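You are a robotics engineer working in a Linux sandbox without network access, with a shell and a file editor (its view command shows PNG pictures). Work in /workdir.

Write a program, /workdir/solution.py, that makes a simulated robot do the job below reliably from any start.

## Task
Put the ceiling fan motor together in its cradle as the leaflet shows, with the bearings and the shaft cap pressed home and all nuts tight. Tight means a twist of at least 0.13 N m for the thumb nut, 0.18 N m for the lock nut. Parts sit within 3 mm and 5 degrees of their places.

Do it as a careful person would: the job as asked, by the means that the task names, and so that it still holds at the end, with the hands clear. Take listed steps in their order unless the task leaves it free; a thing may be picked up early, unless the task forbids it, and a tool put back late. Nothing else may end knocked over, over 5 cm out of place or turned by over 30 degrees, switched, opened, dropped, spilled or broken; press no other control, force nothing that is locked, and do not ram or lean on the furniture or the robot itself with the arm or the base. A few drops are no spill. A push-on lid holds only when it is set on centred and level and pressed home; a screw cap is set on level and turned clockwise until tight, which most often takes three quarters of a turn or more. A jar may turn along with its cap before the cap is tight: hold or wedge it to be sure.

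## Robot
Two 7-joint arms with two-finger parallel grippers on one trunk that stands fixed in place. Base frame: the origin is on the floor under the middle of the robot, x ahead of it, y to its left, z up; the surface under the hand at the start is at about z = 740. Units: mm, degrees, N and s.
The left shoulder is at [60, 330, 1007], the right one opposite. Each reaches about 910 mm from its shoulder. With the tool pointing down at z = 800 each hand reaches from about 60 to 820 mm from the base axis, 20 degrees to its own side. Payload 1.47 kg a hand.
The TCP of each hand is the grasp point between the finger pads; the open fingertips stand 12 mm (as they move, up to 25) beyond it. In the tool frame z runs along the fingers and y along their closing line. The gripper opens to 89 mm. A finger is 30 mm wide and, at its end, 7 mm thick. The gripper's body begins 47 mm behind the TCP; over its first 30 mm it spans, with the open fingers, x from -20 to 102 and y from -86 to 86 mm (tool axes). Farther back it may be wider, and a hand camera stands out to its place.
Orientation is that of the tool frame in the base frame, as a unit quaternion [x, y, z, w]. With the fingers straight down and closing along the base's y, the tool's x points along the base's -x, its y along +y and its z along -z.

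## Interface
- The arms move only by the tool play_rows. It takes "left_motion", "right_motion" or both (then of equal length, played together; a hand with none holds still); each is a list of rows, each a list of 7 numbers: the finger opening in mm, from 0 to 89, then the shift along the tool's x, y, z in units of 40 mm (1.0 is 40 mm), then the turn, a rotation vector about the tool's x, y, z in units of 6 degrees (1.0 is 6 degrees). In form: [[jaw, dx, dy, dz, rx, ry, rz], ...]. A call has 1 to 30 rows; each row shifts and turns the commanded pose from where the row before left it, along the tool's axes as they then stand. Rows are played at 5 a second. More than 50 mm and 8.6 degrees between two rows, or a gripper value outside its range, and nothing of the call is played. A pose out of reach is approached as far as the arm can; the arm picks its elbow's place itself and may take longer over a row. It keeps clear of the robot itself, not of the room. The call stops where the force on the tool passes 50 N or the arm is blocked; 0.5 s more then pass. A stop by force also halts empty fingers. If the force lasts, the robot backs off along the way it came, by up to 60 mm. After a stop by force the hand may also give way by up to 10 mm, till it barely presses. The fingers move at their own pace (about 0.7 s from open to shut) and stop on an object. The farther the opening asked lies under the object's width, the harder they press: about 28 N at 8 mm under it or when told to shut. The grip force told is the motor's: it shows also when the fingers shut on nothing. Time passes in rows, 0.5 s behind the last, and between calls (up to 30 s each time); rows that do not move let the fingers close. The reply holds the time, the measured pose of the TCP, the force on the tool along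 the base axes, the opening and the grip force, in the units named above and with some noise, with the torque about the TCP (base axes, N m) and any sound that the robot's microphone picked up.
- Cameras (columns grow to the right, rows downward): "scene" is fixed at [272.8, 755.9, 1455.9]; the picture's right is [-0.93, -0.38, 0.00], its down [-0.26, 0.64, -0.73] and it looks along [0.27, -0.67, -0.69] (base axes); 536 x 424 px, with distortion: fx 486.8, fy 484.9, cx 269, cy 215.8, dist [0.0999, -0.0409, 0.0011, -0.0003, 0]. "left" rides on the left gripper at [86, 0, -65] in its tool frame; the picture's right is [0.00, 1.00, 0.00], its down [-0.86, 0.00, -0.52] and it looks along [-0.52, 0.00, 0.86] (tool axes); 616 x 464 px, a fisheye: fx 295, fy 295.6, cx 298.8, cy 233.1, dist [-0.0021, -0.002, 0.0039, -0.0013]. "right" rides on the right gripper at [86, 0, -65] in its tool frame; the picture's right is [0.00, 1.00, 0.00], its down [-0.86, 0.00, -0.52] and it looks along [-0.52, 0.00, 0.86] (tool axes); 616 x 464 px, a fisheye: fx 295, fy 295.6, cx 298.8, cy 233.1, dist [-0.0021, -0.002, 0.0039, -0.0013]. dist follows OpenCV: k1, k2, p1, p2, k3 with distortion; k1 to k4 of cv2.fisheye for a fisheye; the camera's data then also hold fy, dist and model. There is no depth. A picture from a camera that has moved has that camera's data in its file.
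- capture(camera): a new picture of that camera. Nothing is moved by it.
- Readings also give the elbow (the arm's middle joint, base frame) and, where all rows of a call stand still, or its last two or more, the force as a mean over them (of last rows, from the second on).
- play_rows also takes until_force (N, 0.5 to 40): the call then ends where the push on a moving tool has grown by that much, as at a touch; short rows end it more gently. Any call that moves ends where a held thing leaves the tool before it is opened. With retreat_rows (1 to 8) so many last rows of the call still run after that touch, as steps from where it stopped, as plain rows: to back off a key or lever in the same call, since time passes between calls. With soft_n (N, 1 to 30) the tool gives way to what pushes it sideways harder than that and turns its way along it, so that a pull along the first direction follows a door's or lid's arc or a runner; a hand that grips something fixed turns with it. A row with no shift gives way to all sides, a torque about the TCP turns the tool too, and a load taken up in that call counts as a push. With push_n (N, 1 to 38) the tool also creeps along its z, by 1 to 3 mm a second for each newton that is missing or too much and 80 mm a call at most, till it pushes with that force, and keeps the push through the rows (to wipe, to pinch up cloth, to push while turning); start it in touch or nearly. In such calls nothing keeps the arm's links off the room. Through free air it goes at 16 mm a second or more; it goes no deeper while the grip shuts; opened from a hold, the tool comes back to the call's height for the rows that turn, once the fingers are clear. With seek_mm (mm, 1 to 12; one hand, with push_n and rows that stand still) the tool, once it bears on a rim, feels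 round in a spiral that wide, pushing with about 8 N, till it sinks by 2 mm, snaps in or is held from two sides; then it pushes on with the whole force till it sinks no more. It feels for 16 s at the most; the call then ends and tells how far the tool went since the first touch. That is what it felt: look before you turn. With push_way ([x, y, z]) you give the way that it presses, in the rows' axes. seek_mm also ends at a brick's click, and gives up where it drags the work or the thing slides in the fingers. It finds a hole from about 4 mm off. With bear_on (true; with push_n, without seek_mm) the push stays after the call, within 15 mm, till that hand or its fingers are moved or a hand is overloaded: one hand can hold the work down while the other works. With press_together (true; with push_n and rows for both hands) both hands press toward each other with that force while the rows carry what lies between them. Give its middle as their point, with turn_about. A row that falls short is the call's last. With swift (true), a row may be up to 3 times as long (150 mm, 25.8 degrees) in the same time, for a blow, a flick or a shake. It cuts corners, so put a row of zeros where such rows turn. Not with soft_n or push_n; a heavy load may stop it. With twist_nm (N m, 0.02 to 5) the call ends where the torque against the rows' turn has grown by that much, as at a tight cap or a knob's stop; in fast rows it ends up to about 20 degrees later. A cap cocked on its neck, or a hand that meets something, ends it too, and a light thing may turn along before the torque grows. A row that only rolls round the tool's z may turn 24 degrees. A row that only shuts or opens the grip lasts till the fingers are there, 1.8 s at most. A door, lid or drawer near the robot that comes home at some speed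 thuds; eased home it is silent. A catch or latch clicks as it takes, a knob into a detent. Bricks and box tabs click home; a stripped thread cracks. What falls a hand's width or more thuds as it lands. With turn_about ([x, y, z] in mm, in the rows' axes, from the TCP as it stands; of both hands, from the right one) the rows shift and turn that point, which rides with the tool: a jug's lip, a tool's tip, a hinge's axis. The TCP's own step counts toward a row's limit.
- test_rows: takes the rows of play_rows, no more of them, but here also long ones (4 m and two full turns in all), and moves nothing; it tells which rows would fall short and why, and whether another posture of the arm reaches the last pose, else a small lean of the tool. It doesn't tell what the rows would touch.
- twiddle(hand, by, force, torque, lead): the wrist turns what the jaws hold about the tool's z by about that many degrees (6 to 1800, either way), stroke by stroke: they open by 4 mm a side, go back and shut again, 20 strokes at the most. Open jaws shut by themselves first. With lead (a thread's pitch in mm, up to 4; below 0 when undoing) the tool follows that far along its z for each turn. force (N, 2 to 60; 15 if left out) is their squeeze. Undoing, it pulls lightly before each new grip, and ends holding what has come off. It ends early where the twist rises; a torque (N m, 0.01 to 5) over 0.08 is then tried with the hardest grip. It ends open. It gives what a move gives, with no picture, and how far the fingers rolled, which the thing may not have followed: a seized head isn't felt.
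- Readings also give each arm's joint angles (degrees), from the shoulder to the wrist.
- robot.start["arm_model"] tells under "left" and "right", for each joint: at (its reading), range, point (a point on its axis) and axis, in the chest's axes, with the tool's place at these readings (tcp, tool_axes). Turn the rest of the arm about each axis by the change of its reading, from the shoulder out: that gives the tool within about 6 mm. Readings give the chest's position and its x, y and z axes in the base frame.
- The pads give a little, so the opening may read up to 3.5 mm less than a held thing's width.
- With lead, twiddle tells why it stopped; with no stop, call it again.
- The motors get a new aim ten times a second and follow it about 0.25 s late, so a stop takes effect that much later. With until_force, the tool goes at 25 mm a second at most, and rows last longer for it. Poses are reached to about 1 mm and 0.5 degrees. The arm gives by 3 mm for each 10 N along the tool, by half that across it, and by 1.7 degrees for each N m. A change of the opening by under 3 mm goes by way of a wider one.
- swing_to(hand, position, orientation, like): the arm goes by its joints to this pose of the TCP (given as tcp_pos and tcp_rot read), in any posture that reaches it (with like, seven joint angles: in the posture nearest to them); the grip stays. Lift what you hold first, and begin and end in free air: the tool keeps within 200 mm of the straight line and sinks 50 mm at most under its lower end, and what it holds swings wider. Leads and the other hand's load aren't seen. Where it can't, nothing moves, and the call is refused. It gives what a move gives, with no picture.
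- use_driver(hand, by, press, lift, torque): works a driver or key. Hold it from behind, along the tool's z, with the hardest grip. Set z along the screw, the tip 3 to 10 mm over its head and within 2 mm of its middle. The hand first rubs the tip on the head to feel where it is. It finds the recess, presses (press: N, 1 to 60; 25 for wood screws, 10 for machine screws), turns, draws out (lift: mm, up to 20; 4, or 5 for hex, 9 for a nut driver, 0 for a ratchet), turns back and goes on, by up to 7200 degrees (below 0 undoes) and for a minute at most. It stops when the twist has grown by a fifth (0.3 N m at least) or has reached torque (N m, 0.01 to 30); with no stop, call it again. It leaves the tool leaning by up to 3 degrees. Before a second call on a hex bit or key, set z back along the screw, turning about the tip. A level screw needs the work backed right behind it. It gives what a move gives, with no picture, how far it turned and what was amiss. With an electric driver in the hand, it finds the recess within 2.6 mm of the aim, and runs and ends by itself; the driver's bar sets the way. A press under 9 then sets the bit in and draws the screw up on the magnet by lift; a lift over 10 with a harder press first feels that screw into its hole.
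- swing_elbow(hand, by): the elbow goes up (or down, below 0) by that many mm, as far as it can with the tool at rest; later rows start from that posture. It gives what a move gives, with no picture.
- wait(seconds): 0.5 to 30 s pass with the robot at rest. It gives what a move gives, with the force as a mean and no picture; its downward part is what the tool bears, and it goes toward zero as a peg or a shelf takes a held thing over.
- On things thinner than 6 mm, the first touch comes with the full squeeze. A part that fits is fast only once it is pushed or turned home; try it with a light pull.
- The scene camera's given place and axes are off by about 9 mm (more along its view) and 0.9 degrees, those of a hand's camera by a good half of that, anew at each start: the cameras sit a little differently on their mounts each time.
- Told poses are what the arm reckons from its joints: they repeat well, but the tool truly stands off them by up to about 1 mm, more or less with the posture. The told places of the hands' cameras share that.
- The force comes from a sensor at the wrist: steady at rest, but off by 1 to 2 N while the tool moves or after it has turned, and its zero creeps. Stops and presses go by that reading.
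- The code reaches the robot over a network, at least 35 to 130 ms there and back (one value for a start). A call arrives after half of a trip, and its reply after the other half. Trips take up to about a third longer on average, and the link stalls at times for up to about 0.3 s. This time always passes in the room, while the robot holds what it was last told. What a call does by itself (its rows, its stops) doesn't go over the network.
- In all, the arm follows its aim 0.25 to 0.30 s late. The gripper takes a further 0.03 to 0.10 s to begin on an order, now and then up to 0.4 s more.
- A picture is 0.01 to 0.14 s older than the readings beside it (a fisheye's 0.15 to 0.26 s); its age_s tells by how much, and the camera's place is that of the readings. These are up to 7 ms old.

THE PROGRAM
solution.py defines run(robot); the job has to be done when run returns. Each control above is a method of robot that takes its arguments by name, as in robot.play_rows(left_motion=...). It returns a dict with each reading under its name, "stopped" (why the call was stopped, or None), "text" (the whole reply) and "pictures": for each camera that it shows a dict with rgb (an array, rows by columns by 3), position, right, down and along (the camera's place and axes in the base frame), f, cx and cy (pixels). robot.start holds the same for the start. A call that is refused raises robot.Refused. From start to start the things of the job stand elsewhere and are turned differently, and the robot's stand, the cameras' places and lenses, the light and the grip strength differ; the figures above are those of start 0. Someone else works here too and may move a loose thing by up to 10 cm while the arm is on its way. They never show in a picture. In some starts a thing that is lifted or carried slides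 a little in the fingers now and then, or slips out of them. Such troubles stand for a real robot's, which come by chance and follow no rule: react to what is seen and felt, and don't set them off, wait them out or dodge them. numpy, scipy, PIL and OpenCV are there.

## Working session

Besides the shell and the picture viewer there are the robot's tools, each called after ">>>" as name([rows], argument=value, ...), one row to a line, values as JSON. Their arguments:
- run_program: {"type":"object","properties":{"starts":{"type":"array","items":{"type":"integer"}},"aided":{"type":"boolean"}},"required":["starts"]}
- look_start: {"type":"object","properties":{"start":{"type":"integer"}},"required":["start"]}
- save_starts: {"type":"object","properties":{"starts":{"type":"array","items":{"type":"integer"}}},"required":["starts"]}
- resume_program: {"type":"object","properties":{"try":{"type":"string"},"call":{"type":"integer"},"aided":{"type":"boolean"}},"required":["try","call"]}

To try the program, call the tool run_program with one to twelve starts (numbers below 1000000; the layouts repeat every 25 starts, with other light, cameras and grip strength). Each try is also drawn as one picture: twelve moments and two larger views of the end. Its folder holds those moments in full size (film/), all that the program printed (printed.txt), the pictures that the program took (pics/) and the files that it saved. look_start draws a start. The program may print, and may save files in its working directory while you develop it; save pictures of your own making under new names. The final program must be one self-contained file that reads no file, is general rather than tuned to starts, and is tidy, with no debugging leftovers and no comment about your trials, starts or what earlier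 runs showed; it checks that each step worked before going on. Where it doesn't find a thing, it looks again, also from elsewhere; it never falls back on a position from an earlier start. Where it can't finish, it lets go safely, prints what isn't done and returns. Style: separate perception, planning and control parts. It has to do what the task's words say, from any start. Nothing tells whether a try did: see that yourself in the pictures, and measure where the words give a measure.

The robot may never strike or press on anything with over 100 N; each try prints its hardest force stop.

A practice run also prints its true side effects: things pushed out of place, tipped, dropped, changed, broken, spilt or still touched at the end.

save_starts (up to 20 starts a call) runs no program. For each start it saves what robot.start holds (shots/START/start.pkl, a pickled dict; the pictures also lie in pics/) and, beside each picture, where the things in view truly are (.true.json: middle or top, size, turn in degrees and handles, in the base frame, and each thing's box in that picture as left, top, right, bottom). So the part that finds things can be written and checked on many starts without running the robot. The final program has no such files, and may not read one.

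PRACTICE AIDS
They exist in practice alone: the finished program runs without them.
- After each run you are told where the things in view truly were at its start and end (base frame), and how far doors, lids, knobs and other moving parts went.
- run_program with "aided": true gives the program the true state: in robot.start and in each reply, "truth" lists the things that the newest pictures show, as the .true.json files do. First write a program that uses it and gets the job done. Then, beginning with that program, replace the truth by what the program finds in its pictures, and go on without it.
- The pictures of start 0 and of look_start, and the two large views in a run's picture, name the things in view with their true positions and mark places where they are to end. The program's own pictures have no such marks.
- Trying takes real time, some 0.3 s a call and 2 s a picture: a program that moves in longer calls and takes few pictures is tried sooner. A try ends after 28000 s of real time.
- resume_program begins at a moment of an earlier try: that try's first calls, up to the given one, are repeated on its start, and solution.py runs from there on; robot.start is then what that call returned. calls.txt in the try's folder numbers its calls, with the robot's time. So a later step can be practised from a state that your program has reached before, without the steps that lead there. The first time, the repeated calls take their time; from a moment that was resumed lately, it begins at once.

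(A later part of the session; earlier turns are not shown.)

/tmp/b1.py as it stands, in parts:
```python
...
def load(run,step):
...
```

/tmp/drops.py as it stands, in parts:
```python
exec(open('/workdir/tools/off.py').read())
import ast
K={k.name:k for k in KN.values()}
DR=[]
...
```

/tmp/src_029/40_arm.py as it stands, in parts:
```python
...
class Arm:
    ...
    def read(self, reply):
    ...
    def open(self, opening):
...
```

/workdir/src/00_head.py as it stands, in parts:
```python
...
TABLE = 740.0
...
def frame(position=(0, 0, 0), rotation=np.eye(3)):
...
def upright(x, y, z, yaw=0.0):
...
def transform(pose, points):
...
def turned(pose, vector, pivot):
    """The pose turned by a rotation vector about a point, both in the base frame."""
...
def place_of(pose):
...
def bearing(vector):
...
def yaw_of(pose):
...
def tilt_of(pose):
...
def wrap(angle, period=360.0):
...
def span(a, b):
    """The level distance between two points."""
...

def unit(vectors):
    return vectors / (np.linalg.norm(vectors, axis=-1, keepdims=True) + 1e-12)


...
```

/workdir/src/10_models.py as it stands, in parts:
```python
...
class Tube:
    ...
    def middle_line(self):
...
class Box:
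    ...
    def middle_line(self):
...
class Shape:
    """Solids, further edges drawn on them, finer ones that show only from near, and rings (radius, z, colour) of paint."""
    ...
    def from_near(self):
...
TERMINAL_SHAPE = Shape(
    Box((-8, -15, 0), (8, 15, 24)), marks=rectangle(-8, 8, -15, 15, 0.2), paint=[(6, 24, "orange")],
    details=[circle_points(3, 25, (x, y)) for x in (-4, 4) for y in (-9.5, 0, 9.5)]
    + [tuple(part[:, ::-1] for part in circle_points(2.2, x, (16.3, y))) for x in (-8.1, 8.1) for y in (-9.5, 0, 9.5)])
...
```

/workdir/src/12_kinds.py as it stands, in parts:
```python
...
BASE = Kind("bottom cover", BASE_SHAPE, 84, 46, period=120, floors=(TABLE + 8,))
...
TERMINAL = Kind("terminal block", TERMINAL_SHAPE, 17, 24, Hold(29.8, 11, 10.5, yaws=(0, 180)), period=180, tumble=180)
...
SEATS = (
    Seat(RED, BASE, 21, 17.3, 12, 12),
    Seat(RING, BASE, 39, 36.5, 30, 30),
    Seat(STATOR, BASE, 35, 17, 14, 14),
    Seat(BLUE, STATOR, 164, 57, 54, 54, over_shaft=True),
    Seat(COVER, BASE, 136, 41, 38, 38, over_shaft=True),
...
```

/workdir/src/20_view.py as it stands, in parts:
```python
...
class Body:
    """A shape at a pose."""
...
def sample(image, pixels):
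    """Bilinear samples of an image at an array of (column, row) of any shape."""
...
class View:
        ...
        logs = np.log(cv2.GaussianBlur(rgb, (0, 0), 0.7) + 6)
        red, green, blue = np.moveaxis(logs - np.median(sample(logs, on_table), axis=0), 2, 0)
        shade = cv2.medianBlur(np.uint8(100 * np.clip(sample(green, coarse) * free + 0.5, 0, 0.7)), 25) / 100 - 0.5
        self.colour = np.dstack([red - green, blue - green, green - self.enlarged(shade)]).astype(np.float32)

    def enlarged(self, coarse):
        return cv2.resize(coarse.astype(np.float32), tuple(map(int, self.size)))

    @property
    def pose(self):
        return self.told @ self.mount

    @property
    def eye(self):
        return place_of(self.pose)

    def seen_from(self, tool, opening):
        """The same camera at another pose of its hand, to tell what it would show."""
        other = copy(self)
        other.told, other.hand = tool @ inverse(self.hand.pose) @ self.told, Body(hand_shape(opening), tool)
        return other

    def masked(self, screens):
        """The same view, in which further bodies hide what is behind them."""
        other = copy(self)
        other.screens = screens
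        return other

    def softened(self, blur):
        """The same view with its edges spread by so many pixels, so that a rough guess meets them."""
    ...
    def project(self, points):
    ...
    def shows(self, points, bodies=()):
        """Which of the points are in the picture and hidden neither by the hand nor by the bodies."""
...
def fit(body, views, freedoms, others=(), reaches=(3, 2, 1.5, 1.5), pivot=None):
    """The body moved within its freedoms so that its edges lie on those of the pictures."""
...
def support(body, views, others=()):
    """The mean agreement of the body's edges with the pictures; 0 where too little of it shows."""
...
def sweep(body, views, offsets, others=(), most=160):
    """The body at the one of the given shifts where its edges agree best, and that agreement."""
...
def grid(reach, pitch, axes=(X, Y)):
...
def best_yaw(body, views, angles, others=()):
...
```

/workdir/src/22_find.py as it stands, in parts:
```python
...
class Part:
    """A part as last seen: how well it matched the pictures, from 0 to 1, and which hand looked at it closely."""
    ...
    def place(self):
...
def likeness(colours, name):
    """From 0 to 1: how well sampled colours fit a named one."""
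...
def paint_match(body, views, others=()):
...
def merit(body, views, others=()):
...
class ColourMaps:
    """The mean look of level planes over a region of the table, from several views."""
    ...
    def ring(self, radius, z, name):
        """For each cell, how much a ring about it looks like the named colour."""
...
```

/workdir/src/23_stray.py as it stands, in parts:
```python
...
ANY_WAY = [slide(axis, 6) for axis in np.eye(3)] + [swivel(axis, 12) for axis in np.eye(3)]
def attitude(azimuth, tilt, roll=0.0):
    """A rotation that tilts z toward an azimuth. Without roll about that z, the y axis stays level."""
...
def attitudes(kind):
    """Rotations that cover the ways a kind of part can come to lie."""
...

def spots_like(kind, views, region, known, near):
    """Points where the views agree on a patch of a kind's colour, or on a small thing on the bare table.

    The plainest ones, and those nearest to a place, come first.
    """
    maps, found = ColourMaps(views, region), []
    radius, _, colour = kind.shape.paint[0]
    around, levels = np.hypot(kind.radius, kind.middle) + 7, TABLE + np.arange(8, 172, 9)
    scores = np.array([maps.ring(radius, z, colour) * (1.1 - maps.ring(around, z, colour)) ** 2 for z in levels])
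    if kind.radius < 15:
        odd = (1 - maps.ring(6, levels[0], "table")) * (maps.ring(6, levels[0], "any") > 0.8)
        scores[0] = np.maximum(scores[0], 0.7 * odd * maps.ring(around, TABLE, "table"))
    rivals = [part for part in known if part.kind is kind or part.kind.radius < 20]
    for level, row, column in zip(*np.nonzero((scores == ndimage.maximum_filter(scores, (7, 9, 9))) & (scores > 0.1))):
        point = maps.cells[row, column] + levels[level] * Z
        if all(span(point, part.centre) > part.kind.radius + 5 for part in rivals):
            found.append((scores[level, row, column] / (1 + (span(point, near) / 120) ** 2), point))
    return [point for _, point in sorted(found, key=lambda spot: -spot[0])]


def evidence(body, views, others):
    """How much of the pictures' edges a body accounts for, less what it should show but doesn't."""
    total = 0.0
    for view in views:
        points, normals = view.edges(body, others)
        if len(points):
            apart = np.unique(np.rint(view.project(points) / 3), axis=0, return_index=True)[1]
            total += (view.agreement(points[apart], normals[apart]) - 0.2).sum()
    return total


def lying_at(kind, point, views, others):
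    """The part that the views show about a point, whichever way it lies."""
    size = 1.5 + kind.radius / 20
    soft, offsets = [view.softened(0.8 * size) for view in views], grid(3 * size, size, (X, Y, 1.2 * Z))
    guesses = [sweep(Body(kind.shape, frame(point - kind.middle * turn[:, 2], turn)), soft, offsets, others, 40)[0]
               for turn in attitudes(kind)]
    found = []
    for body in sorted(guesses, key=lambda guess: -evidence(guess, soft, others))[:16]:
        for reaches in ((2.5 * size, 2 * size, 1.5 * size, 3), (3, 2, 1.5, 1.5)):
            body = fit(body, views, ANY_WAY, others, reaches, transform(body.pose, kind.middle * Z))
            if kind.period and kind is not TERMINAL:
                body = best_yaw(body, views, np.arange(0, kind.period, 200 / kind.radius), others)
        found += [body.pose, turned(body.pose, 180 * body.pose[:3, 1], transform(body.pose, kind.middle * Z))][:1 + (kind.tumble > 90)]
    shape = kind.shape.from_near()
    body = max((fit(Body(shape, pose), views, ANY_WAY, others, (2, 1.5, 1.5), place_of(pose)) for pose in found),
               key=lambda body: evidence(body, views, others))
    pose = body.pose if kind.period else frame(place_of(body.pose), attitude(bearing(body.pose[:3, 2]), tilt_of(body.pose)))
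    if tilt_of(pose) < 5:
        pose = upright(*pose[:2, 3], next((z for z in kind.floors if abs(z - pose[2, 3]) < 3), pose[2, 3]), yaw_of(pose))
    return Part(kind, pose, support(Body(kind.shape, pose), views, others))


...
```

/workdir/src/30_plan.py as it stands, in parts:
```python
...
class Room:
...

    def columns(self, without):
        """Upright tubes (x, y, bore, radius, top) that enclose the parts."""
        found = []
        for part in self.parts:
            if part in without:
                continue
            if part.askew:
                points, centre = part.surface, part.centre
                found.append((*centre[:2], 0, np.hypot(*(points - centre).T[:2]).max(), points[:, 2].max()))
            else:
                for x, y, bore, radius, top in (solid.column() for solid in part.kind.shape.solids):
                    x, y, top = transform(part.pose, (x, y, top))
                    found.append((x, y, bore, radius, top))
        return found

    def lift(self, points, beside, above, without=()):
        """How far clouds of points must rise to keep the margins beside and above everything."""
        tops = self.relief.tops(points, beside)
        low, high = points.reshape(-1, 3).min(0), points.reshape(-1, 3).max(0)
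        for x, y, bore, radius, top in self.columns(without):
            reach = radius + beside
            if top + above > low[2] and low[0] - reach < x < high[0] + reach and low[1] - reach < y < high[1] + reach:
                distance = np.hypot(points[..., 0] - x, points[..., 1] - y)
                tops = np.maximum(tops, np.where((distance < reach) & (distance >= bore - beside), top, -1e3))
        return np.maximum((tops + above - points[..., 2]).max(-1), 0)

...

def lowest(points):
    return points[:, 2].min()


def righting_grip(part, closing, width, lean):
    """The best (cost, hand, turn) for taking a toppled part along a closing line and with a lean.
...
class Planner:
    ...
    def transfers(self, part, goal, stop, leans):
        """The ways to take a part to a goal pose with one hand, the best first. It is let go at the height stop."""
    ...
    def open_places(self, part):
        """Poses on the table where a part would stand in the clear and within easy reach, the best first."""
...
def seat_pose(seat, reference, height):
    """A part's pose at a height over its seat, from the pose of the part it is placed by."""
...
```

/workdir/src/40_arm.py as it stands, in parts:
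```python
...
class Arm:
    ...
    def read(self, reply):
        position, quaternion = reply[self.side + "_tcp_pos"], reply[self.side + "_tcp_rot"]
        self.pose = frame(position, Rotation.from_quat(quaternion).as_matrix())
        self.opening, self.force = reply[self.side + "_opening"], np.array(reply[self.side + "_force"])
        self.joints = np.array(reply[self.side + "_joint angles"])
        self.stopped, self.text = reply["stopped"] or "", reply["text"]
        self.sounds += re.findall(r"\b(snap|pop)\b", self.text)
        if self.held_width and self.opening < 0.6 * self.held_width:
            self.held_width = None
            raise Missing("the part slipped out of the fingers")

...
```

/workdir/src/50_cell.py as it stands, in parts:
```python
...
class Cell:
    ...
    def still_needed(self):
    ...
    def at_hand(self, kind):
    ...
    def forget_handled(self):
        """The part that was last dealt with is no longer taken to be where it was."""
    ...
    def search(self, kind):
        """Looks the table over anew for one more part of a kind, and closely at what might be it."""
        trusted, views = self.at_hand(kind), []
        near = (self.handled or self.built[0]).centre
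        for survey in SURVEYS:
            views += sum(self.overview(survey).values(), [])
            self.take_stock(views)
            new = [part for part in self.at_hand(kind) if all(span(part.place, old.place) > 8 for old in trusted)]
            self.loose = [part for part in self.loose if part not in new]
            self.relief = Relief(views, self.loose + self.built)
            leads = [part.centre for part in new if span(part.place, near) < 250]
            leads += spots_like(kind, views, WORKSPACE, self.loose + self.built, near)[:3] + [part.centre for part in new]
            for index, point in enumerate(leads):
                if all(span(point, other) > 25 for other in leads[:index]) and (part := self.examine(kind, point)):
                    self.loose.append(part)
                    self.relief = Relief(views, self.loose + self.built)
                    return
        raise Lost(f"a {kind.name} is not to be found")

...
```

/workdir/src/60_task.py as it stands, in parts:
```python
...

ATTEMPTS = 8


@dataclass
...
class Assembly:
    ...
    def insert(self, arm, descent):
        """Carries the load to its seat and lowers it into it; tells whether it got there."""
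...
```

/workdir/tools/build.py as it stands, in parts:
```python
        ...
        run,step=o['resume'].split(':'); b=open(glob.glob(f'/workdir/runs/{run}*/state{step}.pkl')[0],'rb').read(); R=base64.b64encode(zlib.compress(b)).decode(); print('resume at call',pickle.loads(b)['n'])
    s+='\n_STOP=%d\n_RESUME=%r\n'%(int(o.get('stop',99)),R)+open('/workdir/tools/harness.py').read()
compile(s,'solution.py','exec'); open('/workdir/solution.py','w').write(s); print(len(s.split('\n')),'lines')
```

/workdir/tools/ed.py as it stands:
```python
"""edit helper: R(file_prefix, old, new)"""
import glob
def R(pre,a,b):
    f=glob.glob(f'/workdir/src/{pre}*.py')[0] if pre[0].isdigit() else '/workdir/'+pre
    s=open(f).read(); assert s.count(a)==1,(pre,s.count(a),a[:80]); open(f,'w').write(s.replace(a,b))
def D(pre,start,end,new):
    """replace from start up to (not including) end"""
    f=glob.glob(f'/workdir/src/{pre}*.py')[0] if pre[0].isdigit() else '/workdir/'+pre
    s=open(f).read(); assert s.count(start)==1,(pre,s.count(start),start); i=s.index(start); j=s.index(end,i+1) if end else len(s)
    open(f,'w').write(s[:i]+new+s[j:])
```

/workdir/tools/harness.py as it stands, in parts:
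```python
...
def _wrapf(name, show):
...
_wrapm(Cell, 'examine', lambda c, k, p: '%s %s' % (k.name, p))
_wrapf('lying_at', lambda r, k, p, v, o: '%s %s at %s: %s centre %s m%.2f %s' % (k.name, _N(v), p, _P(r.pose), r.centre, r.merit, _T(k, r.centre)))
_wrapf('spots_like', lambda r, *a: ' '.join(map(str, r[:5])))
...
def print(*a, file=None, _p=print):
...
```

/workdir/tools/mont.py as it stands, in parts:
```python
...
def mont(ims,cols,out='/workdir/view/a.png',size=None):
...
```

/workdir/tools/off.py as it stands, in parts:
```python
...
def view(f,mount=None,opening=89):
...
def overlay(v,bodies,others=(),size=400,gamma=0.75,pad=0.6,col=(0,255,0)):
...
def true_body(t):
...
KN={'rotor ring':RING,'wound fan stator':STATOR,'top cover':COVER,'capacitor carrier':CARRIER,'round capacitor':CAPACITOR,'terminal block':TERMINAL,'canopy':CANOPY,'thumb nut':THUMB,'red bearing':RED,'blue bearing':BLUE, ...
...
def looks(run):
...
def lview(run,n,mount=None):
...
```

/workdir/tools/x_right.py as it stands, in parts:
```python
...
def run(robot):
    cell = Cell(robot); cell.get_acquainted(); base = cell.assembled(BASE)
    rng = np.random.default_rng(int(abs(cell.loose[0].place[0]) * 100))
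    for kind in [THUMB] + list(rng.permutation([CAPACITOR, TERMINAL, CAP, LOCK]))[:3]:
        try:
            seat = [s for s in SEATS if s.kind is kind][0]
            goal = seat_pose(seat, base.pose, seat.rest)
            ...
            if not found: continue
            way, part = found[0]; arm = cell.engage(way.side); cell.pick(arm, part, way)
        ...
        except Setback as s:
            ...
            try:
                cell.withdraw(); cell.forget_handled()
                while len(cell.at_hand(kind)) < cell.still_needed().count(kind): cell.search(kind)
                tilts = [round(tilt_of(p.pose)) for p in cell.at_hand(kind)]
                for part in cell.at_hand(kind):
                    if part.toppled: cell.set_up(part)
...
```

```bash
cd /workdir; cp -r src /tmp/src_030; cat > /tmp/e1.py <<'EOF'
import sys; sys.path.insert(0,'/workdir/tools')
from ed import R,D
R('22','''    @property
    def toppled(self):
        return tilt_of(self.pose) > 45
''','''    @property
    def toppled(self):
        return tilt_of(self.pose) > 45

    def columns(self):
        """Upright tubes (x, y, bore, radius, top) that enclose the part."""
        if self.askew:
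            points, centre = self.surface, self.centre
            return [(*centre[:2], 0, np.hypot(*(points - centre).T[:2]).max(), points[:, 2].max())]
        return [(*transform(self.pose, (x, y, 0))[:2], bore, radius, self.place[2] + top)
                for x, y, bore, radius, top in (solid.column() for solid in self.kind.shape.solids)]
''')
D('30','    def columns(self, without):','    def lift(self','')
R('30','''        for x, y, bore, radius, top in self.columns(without):
''','''        for x, y, bore, radius, top in chain(*(part.columns() for part in self.parts if part not in without)):
''')
R('30','''def lowest(points):
    return points[:, 2].min()


''','')
R('00','''def unit(vectors):''','''def lowest(points):
    return points[:, 2].min()


def unit(vectors):''')
D('23','def spots_like','def evidence','''def bed(points, known, margin):
    """The highest that the table and the known parts rise within a margin of each point: what a thing there can rest on."""
    tops = np.full(points.shape[:-1], TABLE)
    for x, y, _, radius, top in chain(*(part.columns() for part in known)):
        if radius > 10:
            tops = np.where(np.hypot(points[..., 0] - x, points[..., 1] - y) < radius + margin, np.maximum(tops, top), tops)
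    return tops


def spots_like(kind, views, region, known, near):
    """Points where the views agree on a patch of a kind's colour, or on a small thing on the bare table.

    The plainest ones, and those nearest to a place, come first.
    """
    maps, found = ColourMaps(views, region), []
    radius, height, colour = kind.shape.paint[0]
    ceiling = bed(maps.cells, known, 12) + max(height, kind.radius) + 12
    around, levels = np.hypot(kind.radius, kind.middle) + 7, np.arange(TABLE + 8, ceiling.max(), 9)
    scores = np.array([maps.ring(radius, z, colour) * (1.1 - maps.ring(around, z, colour)) ** 2 * (z < ceiling) for z in levels])
    if kind.radius < 15:
        odd = (1 - maps.ring(6, levels[0], "table")) * (maps.ring(6, levels[0], "any") > 0.8)
        scores[0] = np.maximum(scores[0], 0.7 * odd * maps.ring(around, TABLE, "table"))
    rivals = [part for part in known if part.kind is kind or part.kind.radius < 20]
    for level, row, column in zip(*np.nonzero((scores == ndimage.maximum_filter(scores, (7, 9, 9))) & (scores > 0.1))):
        point = maps.cells[row, column] + levels[level] * Z
        if all(span(point, part.centre) > part.kind.radius + 5 or point[2] < part.place[2] for part in rivals):
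            found.append((scores[level, row, column] / (1 + (span(point, near) / 120) ** 2), point))
    return [point for _, point in sorted(found, key=lambda spot: -spot[0])]


''')
D('23','def lying_at','','''def rough_guesses(kind, point, top, views, others):
    """For each attitude, the body that fits best about a point and rests on the table or on something up to a height."""
    size = 1.5 + kind.radius / 20
    soft, guesses = [view.softened(0.8 * size) for view in views], []
    for turn in attitudes(kind):
        heights = kind.shape.surface @ turn[2]
        levels = np.union1d(kind.floors, np.arange(TABLE, top + 3, 1.2 * size))
        levels = levels[abs(levels + np.ptp(heights) / 2 - point[2]) < np.ptp(heights) / 2 + 9] if top > TABLE else levels
        offsets = (grid(4 * size, size) + np.union1d(levels, TABLE)[:, None, None] * Z).reshape(-1, 3)
        pose = frame((point - kind.middle * turn[:, 2]) * (1, 1, 0) - heights.min() * Z, turn)
        guesses.append(sweep(Body(kind.shape, pose), soft, offsets, others, 40)[0])
    return sorted(guesses, key=lambda guess: -evidence(guess, soft, others))


def lying_at(kind, point, views, known, others):
    """The part that the views show about a point, whichever way it lies."""
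    size, top, poses = 1.5 + kind.radius / 20, float(bed(point, known, 12)), []
    for body in rough_guesses(kind, point, top, views, others)[:14]:
        for reaches in ((2.5 * size, 2 * size, 1.5 * size, 3), (3, 2, 1.5, 1.5)):
            body = fit(body, views, ANY_WAY, others, reaches, transform(body.pose, kind.middle * Z))
            if kind.period and kind is not TERMINAL:
                body = best_yaw(body, views, np.arange(0, kind.period, 200 / kind.radius), others)
        poses.append(body.pose)
        if kind.tumble > 90:
            poses.append(turned(body.pose, 180 * body.pose[:3, 1], transform(body.pose, kind.middle * Z)))

    def likelihood(body):
        low = lowest(transform(body.pose, body.shape.surface))
        return evidence(body, views, others) / (1 + (max(TABLE - low, low - max(top, *kind.floors), 0) / 6) ** 4)

    shape = kind.shape.from_near()
    pose = max((fit(Body(shape, pose), views, ANY_WAY, others, (2, 1.5, 1.5)) for pose in poses), key=likelihood).pose
    if tilt_of(pose) < 5:
        pose = upright(*pose[:2, 3], next((z for z in kind.floors if abs(z - pose[2, 3]) < 3), pose[2, 3]), yaw_of(pose))
    elif not kind.period:
        pose = frame(place_of(pose), attitude(bearing(pose[:3, 2]), tilt_of(pose)))
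    return Part(kind, pose, support(Body(kind.shape, pose), views, others))


def stray_near(kind, point, views, known, others):
    """The part that near views show at a point or a little off it; None if they show none."""
    reach, found = 50 + kind.radius, []
    for spot in spots_like(kind, views, point[:2, None] + (-reach, reach), known, point)[:3] or [point]:
        found.append(lying_at(kind, spot, views, known, others))
        if found[-1].merit > 0.38:
            break
    best = max(found, key=lambda part: part.merit)
    return best if best.merit > 0.25 else None
''')
R('60','''        while len(cell.at_hand(kind)) < cell.still_needed().count(kind):
            cell.search(kind)''','''        if len(cell.at_hand(kind)) < cell.still_needed().count(kind):
            cell.search(kind)''')
R('60','''ATTEMPTS = 8
''','''ATTEMPTS = 8
PATIENCE = 3600.0  # s of the robot's time, after which a setback is no longer made good
''')
R('60','''                    cell.forget_handled()
        raise''','''                    cell.forget_handled()
                if max(arm.time for arm in cell.arms.values()) > PATIENCE:
                    break
        raise''')
R('40','''self.stopped, self.text = reply["stopped"] or "", reply["text"]''','''self.time, self.stopped, self.text = reply["time"], reply["stopped"] or "", reply["text"]''')
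R('50','''            self.loose = [part for part in self.loose if part not in new]
''','''            self.loose = [part for part in self.loose if part.kind is not kind] + trusted
''')
R('tools/harness.py',"_wrapf('lying_at', lambda r, k, p, v, o:","_wrapf('lying_at', lambda r, k, p, v, *o:")
R('tools/x_right.py',"while len(cell.at_hand(kind))","if len(cell.at_hand(kind))")
EOF
python3 /tmp/e1.py; python3 - <<'EOF'
import pickle,glob
d=pickle.load(open(glob.glob('/workdir/shots/*/start.pkl')[0],'rb')); print([k for k in d], d.get('time'), repr(d.get('stopped')), d.get('text','')[:50])
EOF
cat > /tmp/c1.py <<'EOF'
exec(open('/tmp/drops.py').read())
from multiprocessing import Pool
cv2.setNumThreads(1)
CS=[]
for r in (500,504,508,512,523,518):
    run='030_start%d'%r; pt=None; cnt=0
    for l in open(f'/workdir/runs/{run}/log.txt'):
        if m:=re.search(r'# examine (.*?) \[(.*?)\]',l): pt=np.array(m.group(2).split(),float)
        if m:=re.search(r'lying_at (.*?) \[(.*?)\] at .* m(\S+) TRUE\((\S+) (\S+) (\d+)\.\.(\d+) y\S+ t(\d+)',l):
            CS.append(dict(run=run,kind=K[m.group(1)],ns=[int(x) for x in m.group(2).split(',')],pt=pt,c=np.array([float(m.group(4)),float(m.group(5)),(float(m.group(6))+float(m.group(7)))/2]),tilt=float(m.group(8)))); cnt+=1
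            if r==518 and cnt>=3: break
def known_of(v,kind):
    return [Part(KN[t['name']],true_body(t).pose) for t in v.truth if t['name'] in KN and KN[t['name']] is not kind and t['tilt']<3]
def one(i):
    x=CS[i]; k=x['kind']; vs=[lview(x['run'],n) for n in x['ns']]; t0=time.process_time()
    kn={}
    for v in vs:
        for p in known_of(v,k): kn[(p.kind.name,round(p.place[0]))]=p
    kn=list(kn.values()); others=[p.body for p in kn if p.kind is BASE]
    p=stray_near(k,x['pt'],vs,kn,others)
    if p is None: return '%d %s %s t%d at %s true %s NONE %.0fs'%(i,x['run'][-3:],k.name[:8],x['tilt'],x['pt'].round(),x['c'],time.process_time()-t0)
    cc=transform(p.pose,k.height/2*Z); bad=abs(tilt_of(p.pose)-x['tilt'])>8 or np.linalg.norm(cc-x['c'])>4
    return '%d %s %s t%d -> t%.0f m%.2f err %s %.0fs'%(i,x['run'][-3:],k.name[:8],x['tilt'],tilt_of(p.pose),p.merit,np.round(cc-x['c']).astype(int),time.process_time()-t0)+(' <<< pt %s'%x['pt'].round() if bad else '')
if __name__=='__main__':
    sel=[int(a) for a in sys.argv[1:]] or [i for i in range(len(CS)) if i not in (6,7,8,9,10,11,12,31,32,39,40,41)]
    for r in {CS[i]['run'] for i in sel}: looks(r)
    with Pool(2) as pool:
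        for s in pool.imap(one,sel): print(s,flush=True)
EOF
ls -la runs/030_start518/looks.pkl; time python3 /tmp/c1.py
```

```text
['stopped', 'text', 'time', 'left_tcp_pos', 'left_tcp_rot', 'left_force', 'left_moment', 'left_opening', 'left_finger_force', 'left_joint angles', 'left_elbow', 'right_tcp_pos', 'right_tcp_rot', 'right_force', 'right_moment', 'right_opening', 'right_finger_force', 'right_joint angles', 'right_elbow', 'chest position', 'chest axes', 'pictures', 'arm_model'] 0.0 None time: 0.0
left_tcp_pos: [443.4, 132.5, 998.9]
left
-rw-r--r-- 1 agent agent 8087126 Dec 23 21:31 runs/030_start518/looks.pkl
0 500 thumb nu t90 -> t90 m0.42 err [ 0 -1  0] 3s
1 500 thumb nu t0 -> t0 m0.59 err [0 0 0] 4s
2 500 terminal t0 -> t0 m0.57 err [0 0 0] 8s
3 500 capacito t0 -> t0 m0.59 err [-1  0  0] 4s
4 500 capacito t90 -> t90 m0.54 err [-1  1  0] 5s
5 500 capacito t0 -> t0 m0.55 err [0 0 0] 5s
13 500 shaft ca t0 -> t0 m0.77 err [0 0 0] 3s
14 504 thumb nu t0 -> t0 m0.64 err [ 0 -1  0] 3s
15 504 capacito t90 -> t90 m0.59 err [ 1 -1  0] 5s
16 504 capacito t90 -> t90 m0.61 err [ 1 -1  0] 5s
17 504 shaft ca t0 -> t0 m0.77 err [0 0 0] 3s
18 504 terminal t90 -> t89 m0.60 err [ 1 -1  0] 8s
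19 504 terminal t0 -> t0 m0.49 err [ 1 -1  0] 8s
20 508 thumb nu t180 -> t179 m0.54 err [0 0 0] 4s
21 508 thumb nu t90 -> t92 m0.45 err [0 1 0] 4s
22 508 thumb nu t0 -> t0 m0.61 err [1 0 0] 4s
23 508 capacito t0 -> t0 m0.54 err [ 0 -1  0] 4s
24 508 capacito t90 -> t89 m0.57 err [0 0 0] 5s
25 508 capacito t90 -> t89 m0.57 err [0 0 0] 4s
26 508 lock nut t0 -> t0 m0.48 err [-1  0  0] 2s
27 508 shaft ca t0 -> t0 m0.75 err [1 0 0] 3s
28 512 thumb nu t0 -> t0 m0.63 err [1 1 0] 3s
29 512 thumb nu t180 -> t180 m0.61 err [1 1 0] 4s
30 512 thumb nu t90 -> t91 m0.45 err [1 1 0] 4s
33 512 thumb nu t0 -> t0 m0.65 err [2 0 0] 4s
34 512 terminal t0 -> t0 m0.55 err [0 1 0] 8s
35 512 lock nut t0 -> t0 m0.49 err [1 0 0] 3s
36 512 shaft ca t0 -> t0 m0.70 err [2 0 0] 3s
37 523 thumb nu t0 -> t0 m0.51 err [-1 -3  0] 4s
38 523 thumb nu t90 -> t90 m0.41 err [-1 -1  0] 4s
42 523 thumb nu t0 -> t0 m0.46 err [-1 -3  0] 4s
43 523 lock nut t0 -> t0 m0.56 err [-1 -1  0] 2s
44 523 terminal t0 -> t0 m0.55 err [-1 -1  0] 8s
45 523 capacito t90 -> t89 m0.55 err [-2 -2  0] 5s
46 523 capacito t90 -> t89 m0.55 err [-1 -2  0] 4s
47 518 thumb nu t90 -> t90 m0.38 err [ 0 -1  1] 4s
48 518 thumb nu t90 -> t91 m0.38 err [ 0 -1  1] 4s
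49 518 thumb nu t90 -> t126 m0.38 err [ 41 -10   5] 15s <<< pt [523. 131. 748.]
real	2m12.179s
user	3m11.475s
sys	0m1.351s
```

```bash
cd /workdir; cat > /tmp/c2.py <<'EOF'
src=open('/tmp/c1.py').read().split("if __name__")[0]; exec(src)
x=CS[49]; k=x['kind']; vs=[lview(x['run'],n) for n in x['ns']]
kn={}
for v in vs:
    for p in known_of(v,k): kn[(p.kind.name,round(p.place[0]))]=p
kn=list(kn.values()); others=[p.body for p in kn if p.kind is BASE]; print([(p.kind.name,p.place.round()) for p in kn])
sp=spots_like(k,vs,x['pt'][:2,None]+(-60,60),kn,x['pt']); print(sp)
ims=[]
for s in sp[:3]:
    p=lying_at(k,s,vs,kn,others); print(P(p.pose),p.merit,paint_match(p.body,vs,others),merit(p.body,vs,others))
    ims+=[overlay(v,[p.body],size=220,pad=1.5) for v in vs]
mont(ims,4)
EOF
python3 /tmp/c2.py
cat > /tmp/c3.py <<'EOF'
src=open('/tmp/c1.py').read().split("def one(i)")[0]; exec(src)
def one(i):
    x=DR[i]; t=x['t']; k=x['kind']; vs=[lview(x['run'],n) for n in x['ns']]; c=np.array(t['centre'],float); t0=time.process_time()
    kn={}
    for v in vs:
        for p in known_of(v,k): kn[(p.kind.name,round(p.place[0]))]=p
    kn=list(kn.values())
    if not any(p.kind is BASE for p in kn): kn.append(Part(BASE,pickle.load(open(f"/workdir/runs/{x['run']}/state0.pkl",'rb'))['built'][0][1]))
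    others=[p.body for p in kn if p.kind is BASE]
    p=stray_near(k,c+(8,-8,0),vs,kn,others)
    if p is None: return '%d %s t%d z%s NONE'%(i,k.name[:8],t['tilt'],t['foot_top_z'])
    cc=transform(p.pose,k.height/2*Z); bad=abs(tilt_of(p.pose)-t['tilt'])>8 or np.linalg.norm(cc-c)>4
    return '%d %s t%d z%d -> t%.0f m%.2f p%.2f err %s %.0fs'%(i,k.name[:8],t['tilt'],t['foot_top_z'][0],tilt_of(p.pose),p.merit,paint_match(p.body,vs,others),np.round(cc-c).astype(int),time.process_time()-t0)+(' <<<' if bad else '')
sel=[i for i,x in enumerate(DR) if x['t'] and x['ns'] and (x['t']['tilt']>2 or x['t']['foot_top_z'][0]>742 or i in(8,9,3,4)) and i not in (7,33,50,24)]
if len(sys.argv)>1: sel=[int(a) for a in sys.argv[1:]]
with Pool(2) as pool: res=pool.map(one,sel,1)
for s in sorted(res,key=lambda r:r.split()[1]): print(s)
EOF
time python3 /tmp/c3.py
```

```text
[('rotor ring', array([712., 440., 740.])), ('stator', array([688., 277., 750.])), ('top cover', array([458., 332., 740.])), ('carrier', array([373., -75., 740.])), ('capacitor', array([608., -34., 740.])), ('terminal block', array([725., -75., 740.])), ('canopy', array([ 684., -162.,  740.])), ('red bearing', array([455.,  38., 740.])), ('blue bearing', array([750.,  36., 740.])), ('lock nut', array([ 534., -106.,  740.])), ('shaft cap', array([699., 183., 740.])), ('bottom cover', array([582., 120., 748.]))]
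[array([499.,  71., 748.]), array([538.,  74., 802.]), array([517., 146., 775.]), array([544., 167., 748.]), array([523.,  95., 748.]), array([574., 188., 748.]), array([571., 110., 748.]), array([580., 137., 748.]), array([547., 113., 802.])]
(511.2 65.4 750.5 y-59.9 t90.4) 0.36573799537080776 0.8405277183838741 0.33657545907306236
(539.8 59.7 762.1 y-130.2 t125.9) 0.37695698757755075 2.838919663452963e-09 0.1884784943238507
(514.7 140.0 750.0 y-16.8 t46.7) 0.22742387321388988 7.157797171917199e-18 0.11371193660694494
15 blue bea t0 z743 -> t0 m0.66 p0.95 err [ 1  0 -2] 3s
23 blue bea t0 z743 -> t0 m0.66 p0.94 err [ 0  2 -2] 3s
56 blue bea t180 z740 -> t0 m0.69 p0.91 err [-1  0  0] 3s <<<
1 capacito t104 z747 -> t105 m0.44 p0.00 err [ 1 -2  1] 6s
9 capacito t0 z740 -> t0 m0.64 p0.71 err [1 1 0] 4s
27 capacito t90 z737 -> t89 m0.43 p0.46 err [ 0  1 -1] 5s
52 capacito t90 z738 -> t92 m0.44 p0.65 err [ 0  1 -1] 5s
59 capacito t90 z735 -> t90 m0.48 p0.62 err [-2 -1  0] 5s
64 carrier t9 z738 -> t10 m0.55 p1.00 err [0 0 0] 29s
4 lock nut t0 z740 -> t0 m0.72 p0.68 err [-1 -1  0] 2s
12 lock nut t90 z740 -> t87 m0.40 p0.46 err [47 -3 -3] 5s <<<
21 lock nut t90 z748 -> t69 m0.39 p0.68 err [-29 -57 -16] 3s <<<
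6 rotor ri t3 z743 -> t0 m0.75 p0.99 err [ 2 -1  0] 3s
63 rotor ri t21 z732 -> t21 m0.67 p0.94 err [-2  0 -1] 4s
3 shaft ca t0 z740 -> t0 m0.78 p0.96 err [ 0 -2  0] 3s
11 shaft ca t90 z736 -> t87 m0.46 p0.99 err [ 1  0 -1] 3s
29 shaft ca t90 z749 -> t90 m0.39 p0.48 err [-1  0  2] 6s
37 shaft ca t180 z740 -> t178 m0.71 p0.79 err [-2  1  1] 3s
45 shaft ca t103 z762 -> t91 m0.70 p0.33 err [ 51  50 -16] 8s <<<
16 stator t36 z718 -> t36 m0.47 p0.86 err [-1  1  0] 6s
25 stator t43 z718 -> t43 m0.45 p0.94 err [0 0 0] 5s
42 stator t37 z718 -> t37 m0.42 p0.88 err [ 0 -2  1] 5s
57 stator t37 z718 -> t37 m0.41 p0.89 err [1 1 0] 5s
65 stator t17 z744 -> t18 m0.31 p0.88 err [-5 -1 -1] 19s <<<
2 terminal t90 z752 -> t89 m0.40 p0.93 err [ 2 -3  1] 14s <<<
10 terminal t90 z740 -> t90 m0.46 p0.31 err [ 1  0 -1] 8s
19 terminal t90 z740 -> t88 m0.52 p0.37 err [-1  0 -1] 8s
28 terminal t0 z752 -> t0 m0.44 p0.58 err [-1 -1  1] 14s
36 terminal t90 z740 -> t90 m0.54 p0.63 err [-1  1  0] 8s
44 terminal t114 z752 -> t115 m0.38 p0.89 err [-2  0 -1] 15s
60 terminal t90 z740 -> t87 m0.52 p0.35 err [-1  1  0] 8s
0 thumb nu t90 z748 -> t98 m0.34 p0.00 err [-33  -4  -1] 15s <<<
5 thumb nu t90 z749 -> t97 m0.30 p0.44 err [ 1 -2 -1] 17s
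8 thumb nu t0 z740 -> t0 m0.51 p0.65 err [0 1 0] 4s
13 thumb nu t90 z737 -> t26 m0.42 p0.08 err [58  7 18] 13s <<<
17 thumb nu t180 z740 -> t178 m0.43 p0.64 err [-1  0  1] 5s
26 thumb nu t64 z746 -> t65 m0.42 p0.74 err [-1 -1  0] 7s
39 thumb nu t180 z740 -> t179 m0.50 p0.63 err [-1  0  0] 4s
43 thumb nu t180 z740 -> t179 m0.51 p0.62 err [-1  0  1] 4s
47 thumb nu t180 z740 -> t179 m0.52 p0.63 err [-1  0  1] 4s
54 thumb nu t167 z739 -> t167 m0.42 p0.50 err [0 0 1] 4s
58 thumb nu t0 z752 -> t0 m0.50 p0.58 err [-1 -2  1] 7s
48 top cove t11 z757 -> t11 m0.65 p1.00 err [ 6 -6  2] 25s <<<
real	3m28.669s
user	5m40.100s
sys	0m1.419s
```

View /workdir/view/a.png

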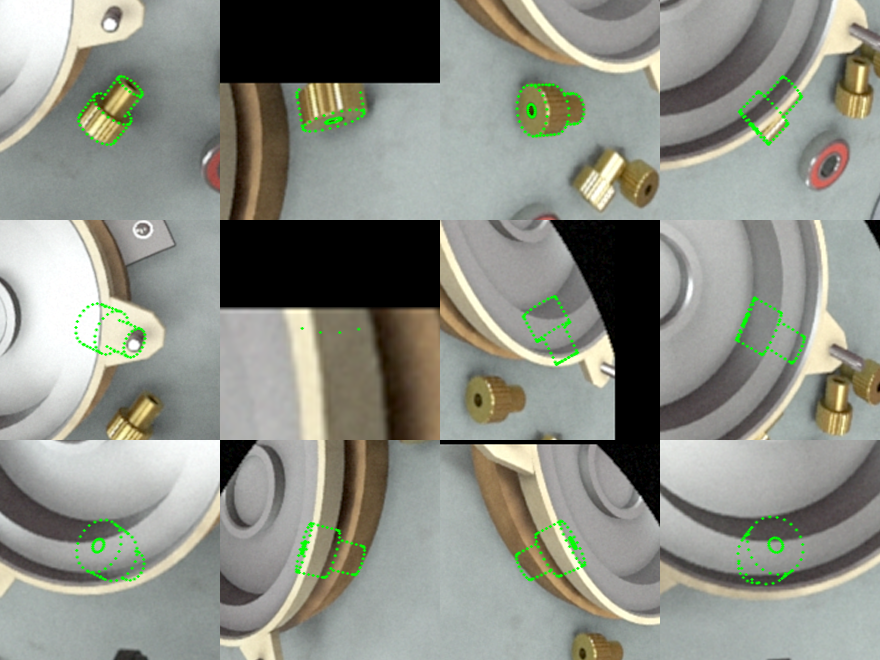

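```bash
cd /workdir; cat > /tmp/e2.py <<'EOF'
import sys; sys.path.insert(0,'/workdir/tools')
from ed import R,D
R('23','''def rough_guesses(''','''def tint(body, views, others):
    """From 0 to 1: how much a body that lies any way shows its colour, on its paint or along its middle."""
    middle, names = transform(body.pose, body.shape.solids[-1].middle_line()), [name for _, _, name in body.shape.paint]
    colours = np.vstack([sample(view.colour, view.project(middle))[view.shows(middle, others)] for view in views])
    along = np.max([likeness(colours, name) for name in names], axis=0).sum() / (len(colours) + 5)
    return max(along, paint_match(body, views, others))


def rough_guesses(''')
R('23','''    return Part(kind, pose, support(Body(kind.shape, pose), views, others))


def stray''','''    body = Body(kind.shape, pose)
    return Part(kind, pose, support(body, views, others) * min(0.4 + 2 * tint(body, views, others), 1))


def stray''')
EOF
python3 /tmp/e2.py; sed -i 's/paint_match(p.body,vs,others),np.round/tint(p.body,vs,others),np.round/' /tmp/c3.py; python3 /tmp/c1.py 49 4 18; python3 /tmp/c3.py 1 12 21 45 0 13 10 5
```

```text
49 518 thumb nu t90 -> t90 m0.37 err [ 0 -1  1] 16s
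4 500 capacito t90 -> t90 m0.54 err [-1  1  0] 5s
18 504 terminal t90 -> t89 m0.60 err [ 1 -1  0] 8s
1 capacito t104 z[747.0, 794.0] NONE
12 lock nut t90 z740 -> t87 m0.40 p0.46 err [47 -3 -3] 5s <<<
21 lock nut t90 z748 -> t69 m0.39 p0.89 err [-29 -57 -16] 3s <<<
45 shaft ca t103 z762 -> t91 m0.70 p0.33 err [ 51  50 -16] 8s <<<
10 terminal t90 z740 -> t90 m0.46 p0.92 err [ 1  0 -1] 8s
0 thumb nu t90 z[748.0, 776.0] NONE
13 thumb nu t90 z737 -> t88 m0.32 p0.91 err [1 0 0] 14s
5 thumb nu t90 z749 -> t97 m0.30 p0.90 err [ 1 -2 -1] 18s
```

```bash
cd /workdir; grep -n "recognise terminal" runs/030_start512/log.txt | cut -c1-200; cat > /tmp/c4.py <<'EOF'
exec(open('/workdir/tools/off.py').read())
run='030_start512'
for l in open(f'/workdir/runs/{run}/log.txt'):
    if m:=re.search(r'recognise terminal block \[(\d+)\] was \((\S+) (\S+) (\S+) y(\S+) t\S+ now \((\S+) (\S+) (\S+) y(\S+) ',l):
        v=lview(run,int(m.group(1))); a=[float(x) for x in m.groups()[1:]]
        was,now=Body(TERMINAL_SHAPE,upright(*a[:4])),Body(TERMINAL_SHAPE,upright(*a[4:]))
        print(support(was,[v]),paint_match(was,[v]),support(now,[v]),paint_match(now,[v]))
        mont([overlay(v,[was],size=300,pad=1.5),overlay(v,[now],size=300,pad=1.5),cv2.resize(cv2.imread(v.f+'.png'),(400,300))[:,50:350]],3); break
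EOF
python3 /tmp/c4.py
```

```text
316: 394  648.9 recognise terminal block [394] was (760.7 59.5 740.0 y-149.5 t0.0) now (756.7 62.9 740.0 y-149.6 t0.0) m0.12 TRUE(759.0 59.0 740..764 y31 t0)
0.16019292431644402 0.023082299651237863 0.2417850360861375 0.017365318021107443
```

View /workdir/view/a.png

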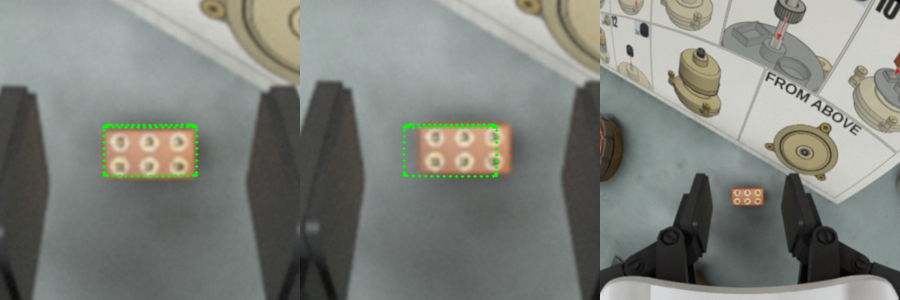

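```bash
cd /workdir; cat > /tmp/c5.py <<'EOF'
exec(open('/workdir/tools/off.py').read())
import dataclasses
for K0,nm in ((TERMINAL,'terminal block'),):
  plain=K0.shape; near=plain.from_near(); top=Shape(*plain.solids,marks=plain.marks+plain.details[:6],paint=plain.paint)
  for d in sorted(glob.glob('/workdir/runs/029_*')+glob.glob('/workdir/runs/030_start5[02]*')+glob.glob('/workdir/runs/030_start512')):
    run=d.split('/')[-1]
    for l in open(d+'/log.txt'):
        if m:=re.search(r'(recognise|inspect) '+nm+r' \[(.*?)\] (?:was|want) \((\S+) (\S+) (\S+) y(\S+) t0.*TRUE\((\S+) (\S+) .* y(\S+)',l):
            vs=[lview(run,int(n)) for n in m.group(2).split(',')]; a=[float(x) for x in m.groups()[2:]]; s=run[-3:]+' '+m.group(1)[:3]
            for sh in (plain,top,near):
                K0.shape=sh; p=Part(K0,upright(*a[:4])); r=(recognise if m.group(1)=='recognise' else inspect)(p,vs,[])
                s+=' | m%.2f p%.2f d %4.1f %4.1f y%4.1f'%(r.merit,paint_match(r.body,vs),r.place[0]-a[4],r.place[1]-a[5],wrap(yaw_of(r.pose)-a[6],180))
            print(s)
EOF
python3 /tmp/c5.py
```

```text
402 rec | m0.60 p0.95 d  0.2  0.2 y-0.5 | m0.44 p0.95 d  0.1  0.1 y-0.5 | m0.45 p0.95 d  0.1  0.1 y-0.2
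402 ins | m0.41 p0.96 d  0.5 -0.2 y-0.6 | m0.39 p0.96 d  0.4 -0.4 y-1.0 | m0.41 p0.96 d  0.3 -0.6 y-0.7
407 rec | m0.45 p0.95 d -2.2  1.9 y 0.1 | m0.53 p0.95 d -2.0  1.5 y 0.3 | m0.43 p0.95 d -2.0  1.5 y 0.3
407 ins | m0.45 p0.91 d -1.6  1.1 y-0.6 | m0.41 p0.90 d -1.6  1.1 y-0.3 | m0.42 p0.91 d -1.6  1.3 y-0.3
416 rec | m0.45 p0.82 d  0.4 -1.3 y-0.5 | m0.54 p0.82 d  0.5 -1.4 y-0.4 | m0.51 p0.82 d  0.5 -1.3 y-0.4
416 ins | m0.35 p0.87 d  1.4 -1.6 y 0.0 | m0.27 p0.97 d  1.4  0.5 y-0.3 | m0.34 p0.96 d  1.4 -0.7 y-0.4
417 rec | m0.52 p0.95 d -0.3  2.0 y-0.8 | m0.31 p0.91 d  0.0  1.3 y-0.7 | m0.34 p0.91 d -0.0  1.4 y-0.7
417 ins | m0.48 p0.92 d -1.6  1.3 y 0.2 | m0.34 p0.91 d -1.6  1.5 y 0.2 | m0.38 p0.92 d -1.5  1.3 y 0.1
421 rec | m0.48 p0.95 d  1.0 -0.1 y-0.1 | m0.29 p0.95 d  0.8 -0.1 y 0.2 | m0.35 p0.95 d  1.0 -0.1 y 0.2
421 ins | m0.50 p0.96 d -0.6  0.5 y 0.7 | m0.41 p0.96 d -0.7  0.7 y 0.5 | m0.42 p0.96 d -0.7  0.6 y 0.6
500 rec | m0.61 p0.95 d -0.2 -0.2 y-0.2 | m0.40 p0.95 d -0.2 -0.3 y-0.4 | m0.44 p0.95 d -0.2 -0.3 y 0.2
504 rec | m0.49 p0.95 d  1.4 -0.9 y-1.0 | m0.33 p0.95 d  1.1 -0.5 y 0.7 | m0.35 p0.95 d  1.1 -0.7 y-0.4
512 rec | m0.12 p0.02 d -2.4  4.1 y-0.3 | m0.26 p0.03 d  0.7  0.4 y-0.7 | m0.23 p0.06 d -0.4  0.1 y-0.4
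523 rec | m0.53 p0.95 d -1.5  0.1 y 0.4 | m0.31 p0.95 d -1.6 -0.2 y 0.3 | m0.27 p0.95 d -1.5 -0.1 y 0.3
```

```bash
cd /workdir; python3 tools/build.py final; python3 -m pyflakes solution.py 2>&1 | head; awk 'length>130' solution.py | cut -c1-160; awk 'length>120' solution.py | wc -l; cat /tmp/b1.py | head -20; python3 tools/build.py; cp -r src /tmp/src_031
```

```text
2250 lines
python3.13: No module named pyflakes
23
exec(open('/workdir/tools/off.py').read())
K={k.name:k for k in KN.values()}
def load(run,step):
    st=pickle.load(open(f'/workdir/runs/{run}/state{step}.pkl','rb'))
    loose,built=([Part(K[k],p,m) for k,p,m in st[L]] for L in('loose','built'))
    rel=Relief([],[]); rel.heights=st['relief']; rel.widened={}
    chest=frame(st['start']['chest position'],np.array(st['start']['chest axes']).T)
    kin={s:Kinematics(st['start']['arm_model'][s],chest) for s in SIDES}
    return loose,built,Planner(kin,Room(rel,loose+built))
def relmap(pl):
    h=pl.room.relief.heights; im=cv2.applyColorMap(np.uint8(np.clip(h,0,150)*1.7),cv2.COLORMAP_JET); im=cv2.resize(im,None,fx=3,fy=3,interpolation=0)
    for p in pl.room.parts: cv2.circle(im,(int((p.place[1]+700)*.6),int((p.place[0]-150)*.6)),int(p.kind.radius*.6),(255,255,255),1)
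    return im[::-1,::-1]
2348 lines
```

```bash
cd /workdir; cat > /tmp/c6.py <<'EOF'
exec(open('/tmp/b1.py').read())
loose,built,pl=load('029_start402',0)
for seat in SEATS[:1]+SEATS[5:6]+SEATS[10:11]:
    p=[q for q in loose if q.kind is seat.kind][0]; t=time.time(); w=pl.transfers(p,seat_pose(seat,built[0].pose,seat.rest),TABLE+seat.stop,seat.kind.hold.leans); print(seat.kind.name,len(w),w[0].side,round(w[0].cost,2),round(time.time()-t,1))
print(len(pl.open_places(loose[0])))
EOF
python3 /tmp/c6.py; python3 - <<'EOF'
import ast,builtins
src=''.join(open(f).read() for f in sorted(__import__('glob').glob('/workdir/src/[0-9]*.py')))
t=ast.parse(src)
names={n.id for n in ast.walk(t) if isinstance(n,ast.Name) and isinstance(n.ctx,ast.Load)}
defs={n.id for n in ast.walk(t) if isinstance(n,ast.Name) and not isinstance(n.ctx,ast.Load)}|{n.name for n in ast.walk(t) if isinstance(n,(ast.FunctionDef,ast.ClassDef))}|{n.arg for n in ast.walk(t) if isinstance(n,ast.arg)}|{a.asname or a.name for n in ast.walk(t) if isinstance(n,(ast.Import,ast.ImportFrom)) for a in n.names}|{n.name for n in ast.walk(t) if isinstance(n,ast.ExceptHandler)}
print('undefined',names-defs-set(dir(builtins)))
attrs={n.attr for n in ast.walk(t) if isinstance(n,ast.Attribute)}
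print('unused',sorted(d for d in defs if d and d not in names and d not in attrs))
meths={n.name for n in ast.walk(t) if isinstance(n,ast.FunctionDef)}|{n.attr for n in ast.walk(t) if isinstance(n,ast.Attribute) and not isinstance(n.ctx,ast.Load)}|{n.target.id for n in ast.walk(t) if isinstance(n,ast.AnnAssign)}
import numpy as np,cv2,re
print('attrs?',sorted(a for a in attrs-meths if not any(hasattr(m,a) for m in (np,cv2,np.ndarray,list,dict,str,set,np.linalg))))
EOF
```

```text
red bearing 1625 left 0.33 1.0
thumb nut 1700 right 0.03 0.9
terminal block 12 right 0.7 0.0
6
undefined set()
unused ['_', '__init__']
attrs? ['COMPLIANCE', 'CROWDING', 'EASE', 'LEVELS', 'PITCH', 'REGION', 'Refused', 'as_matrix', 'as_quat', 'as_rotvec', 'binary_closing', 'capture', 'findall', 'from_matrix', 'from_quat', 'grey_opening', 'label', 'maximum_filter', 'minimum_filter1d', 'start']
```

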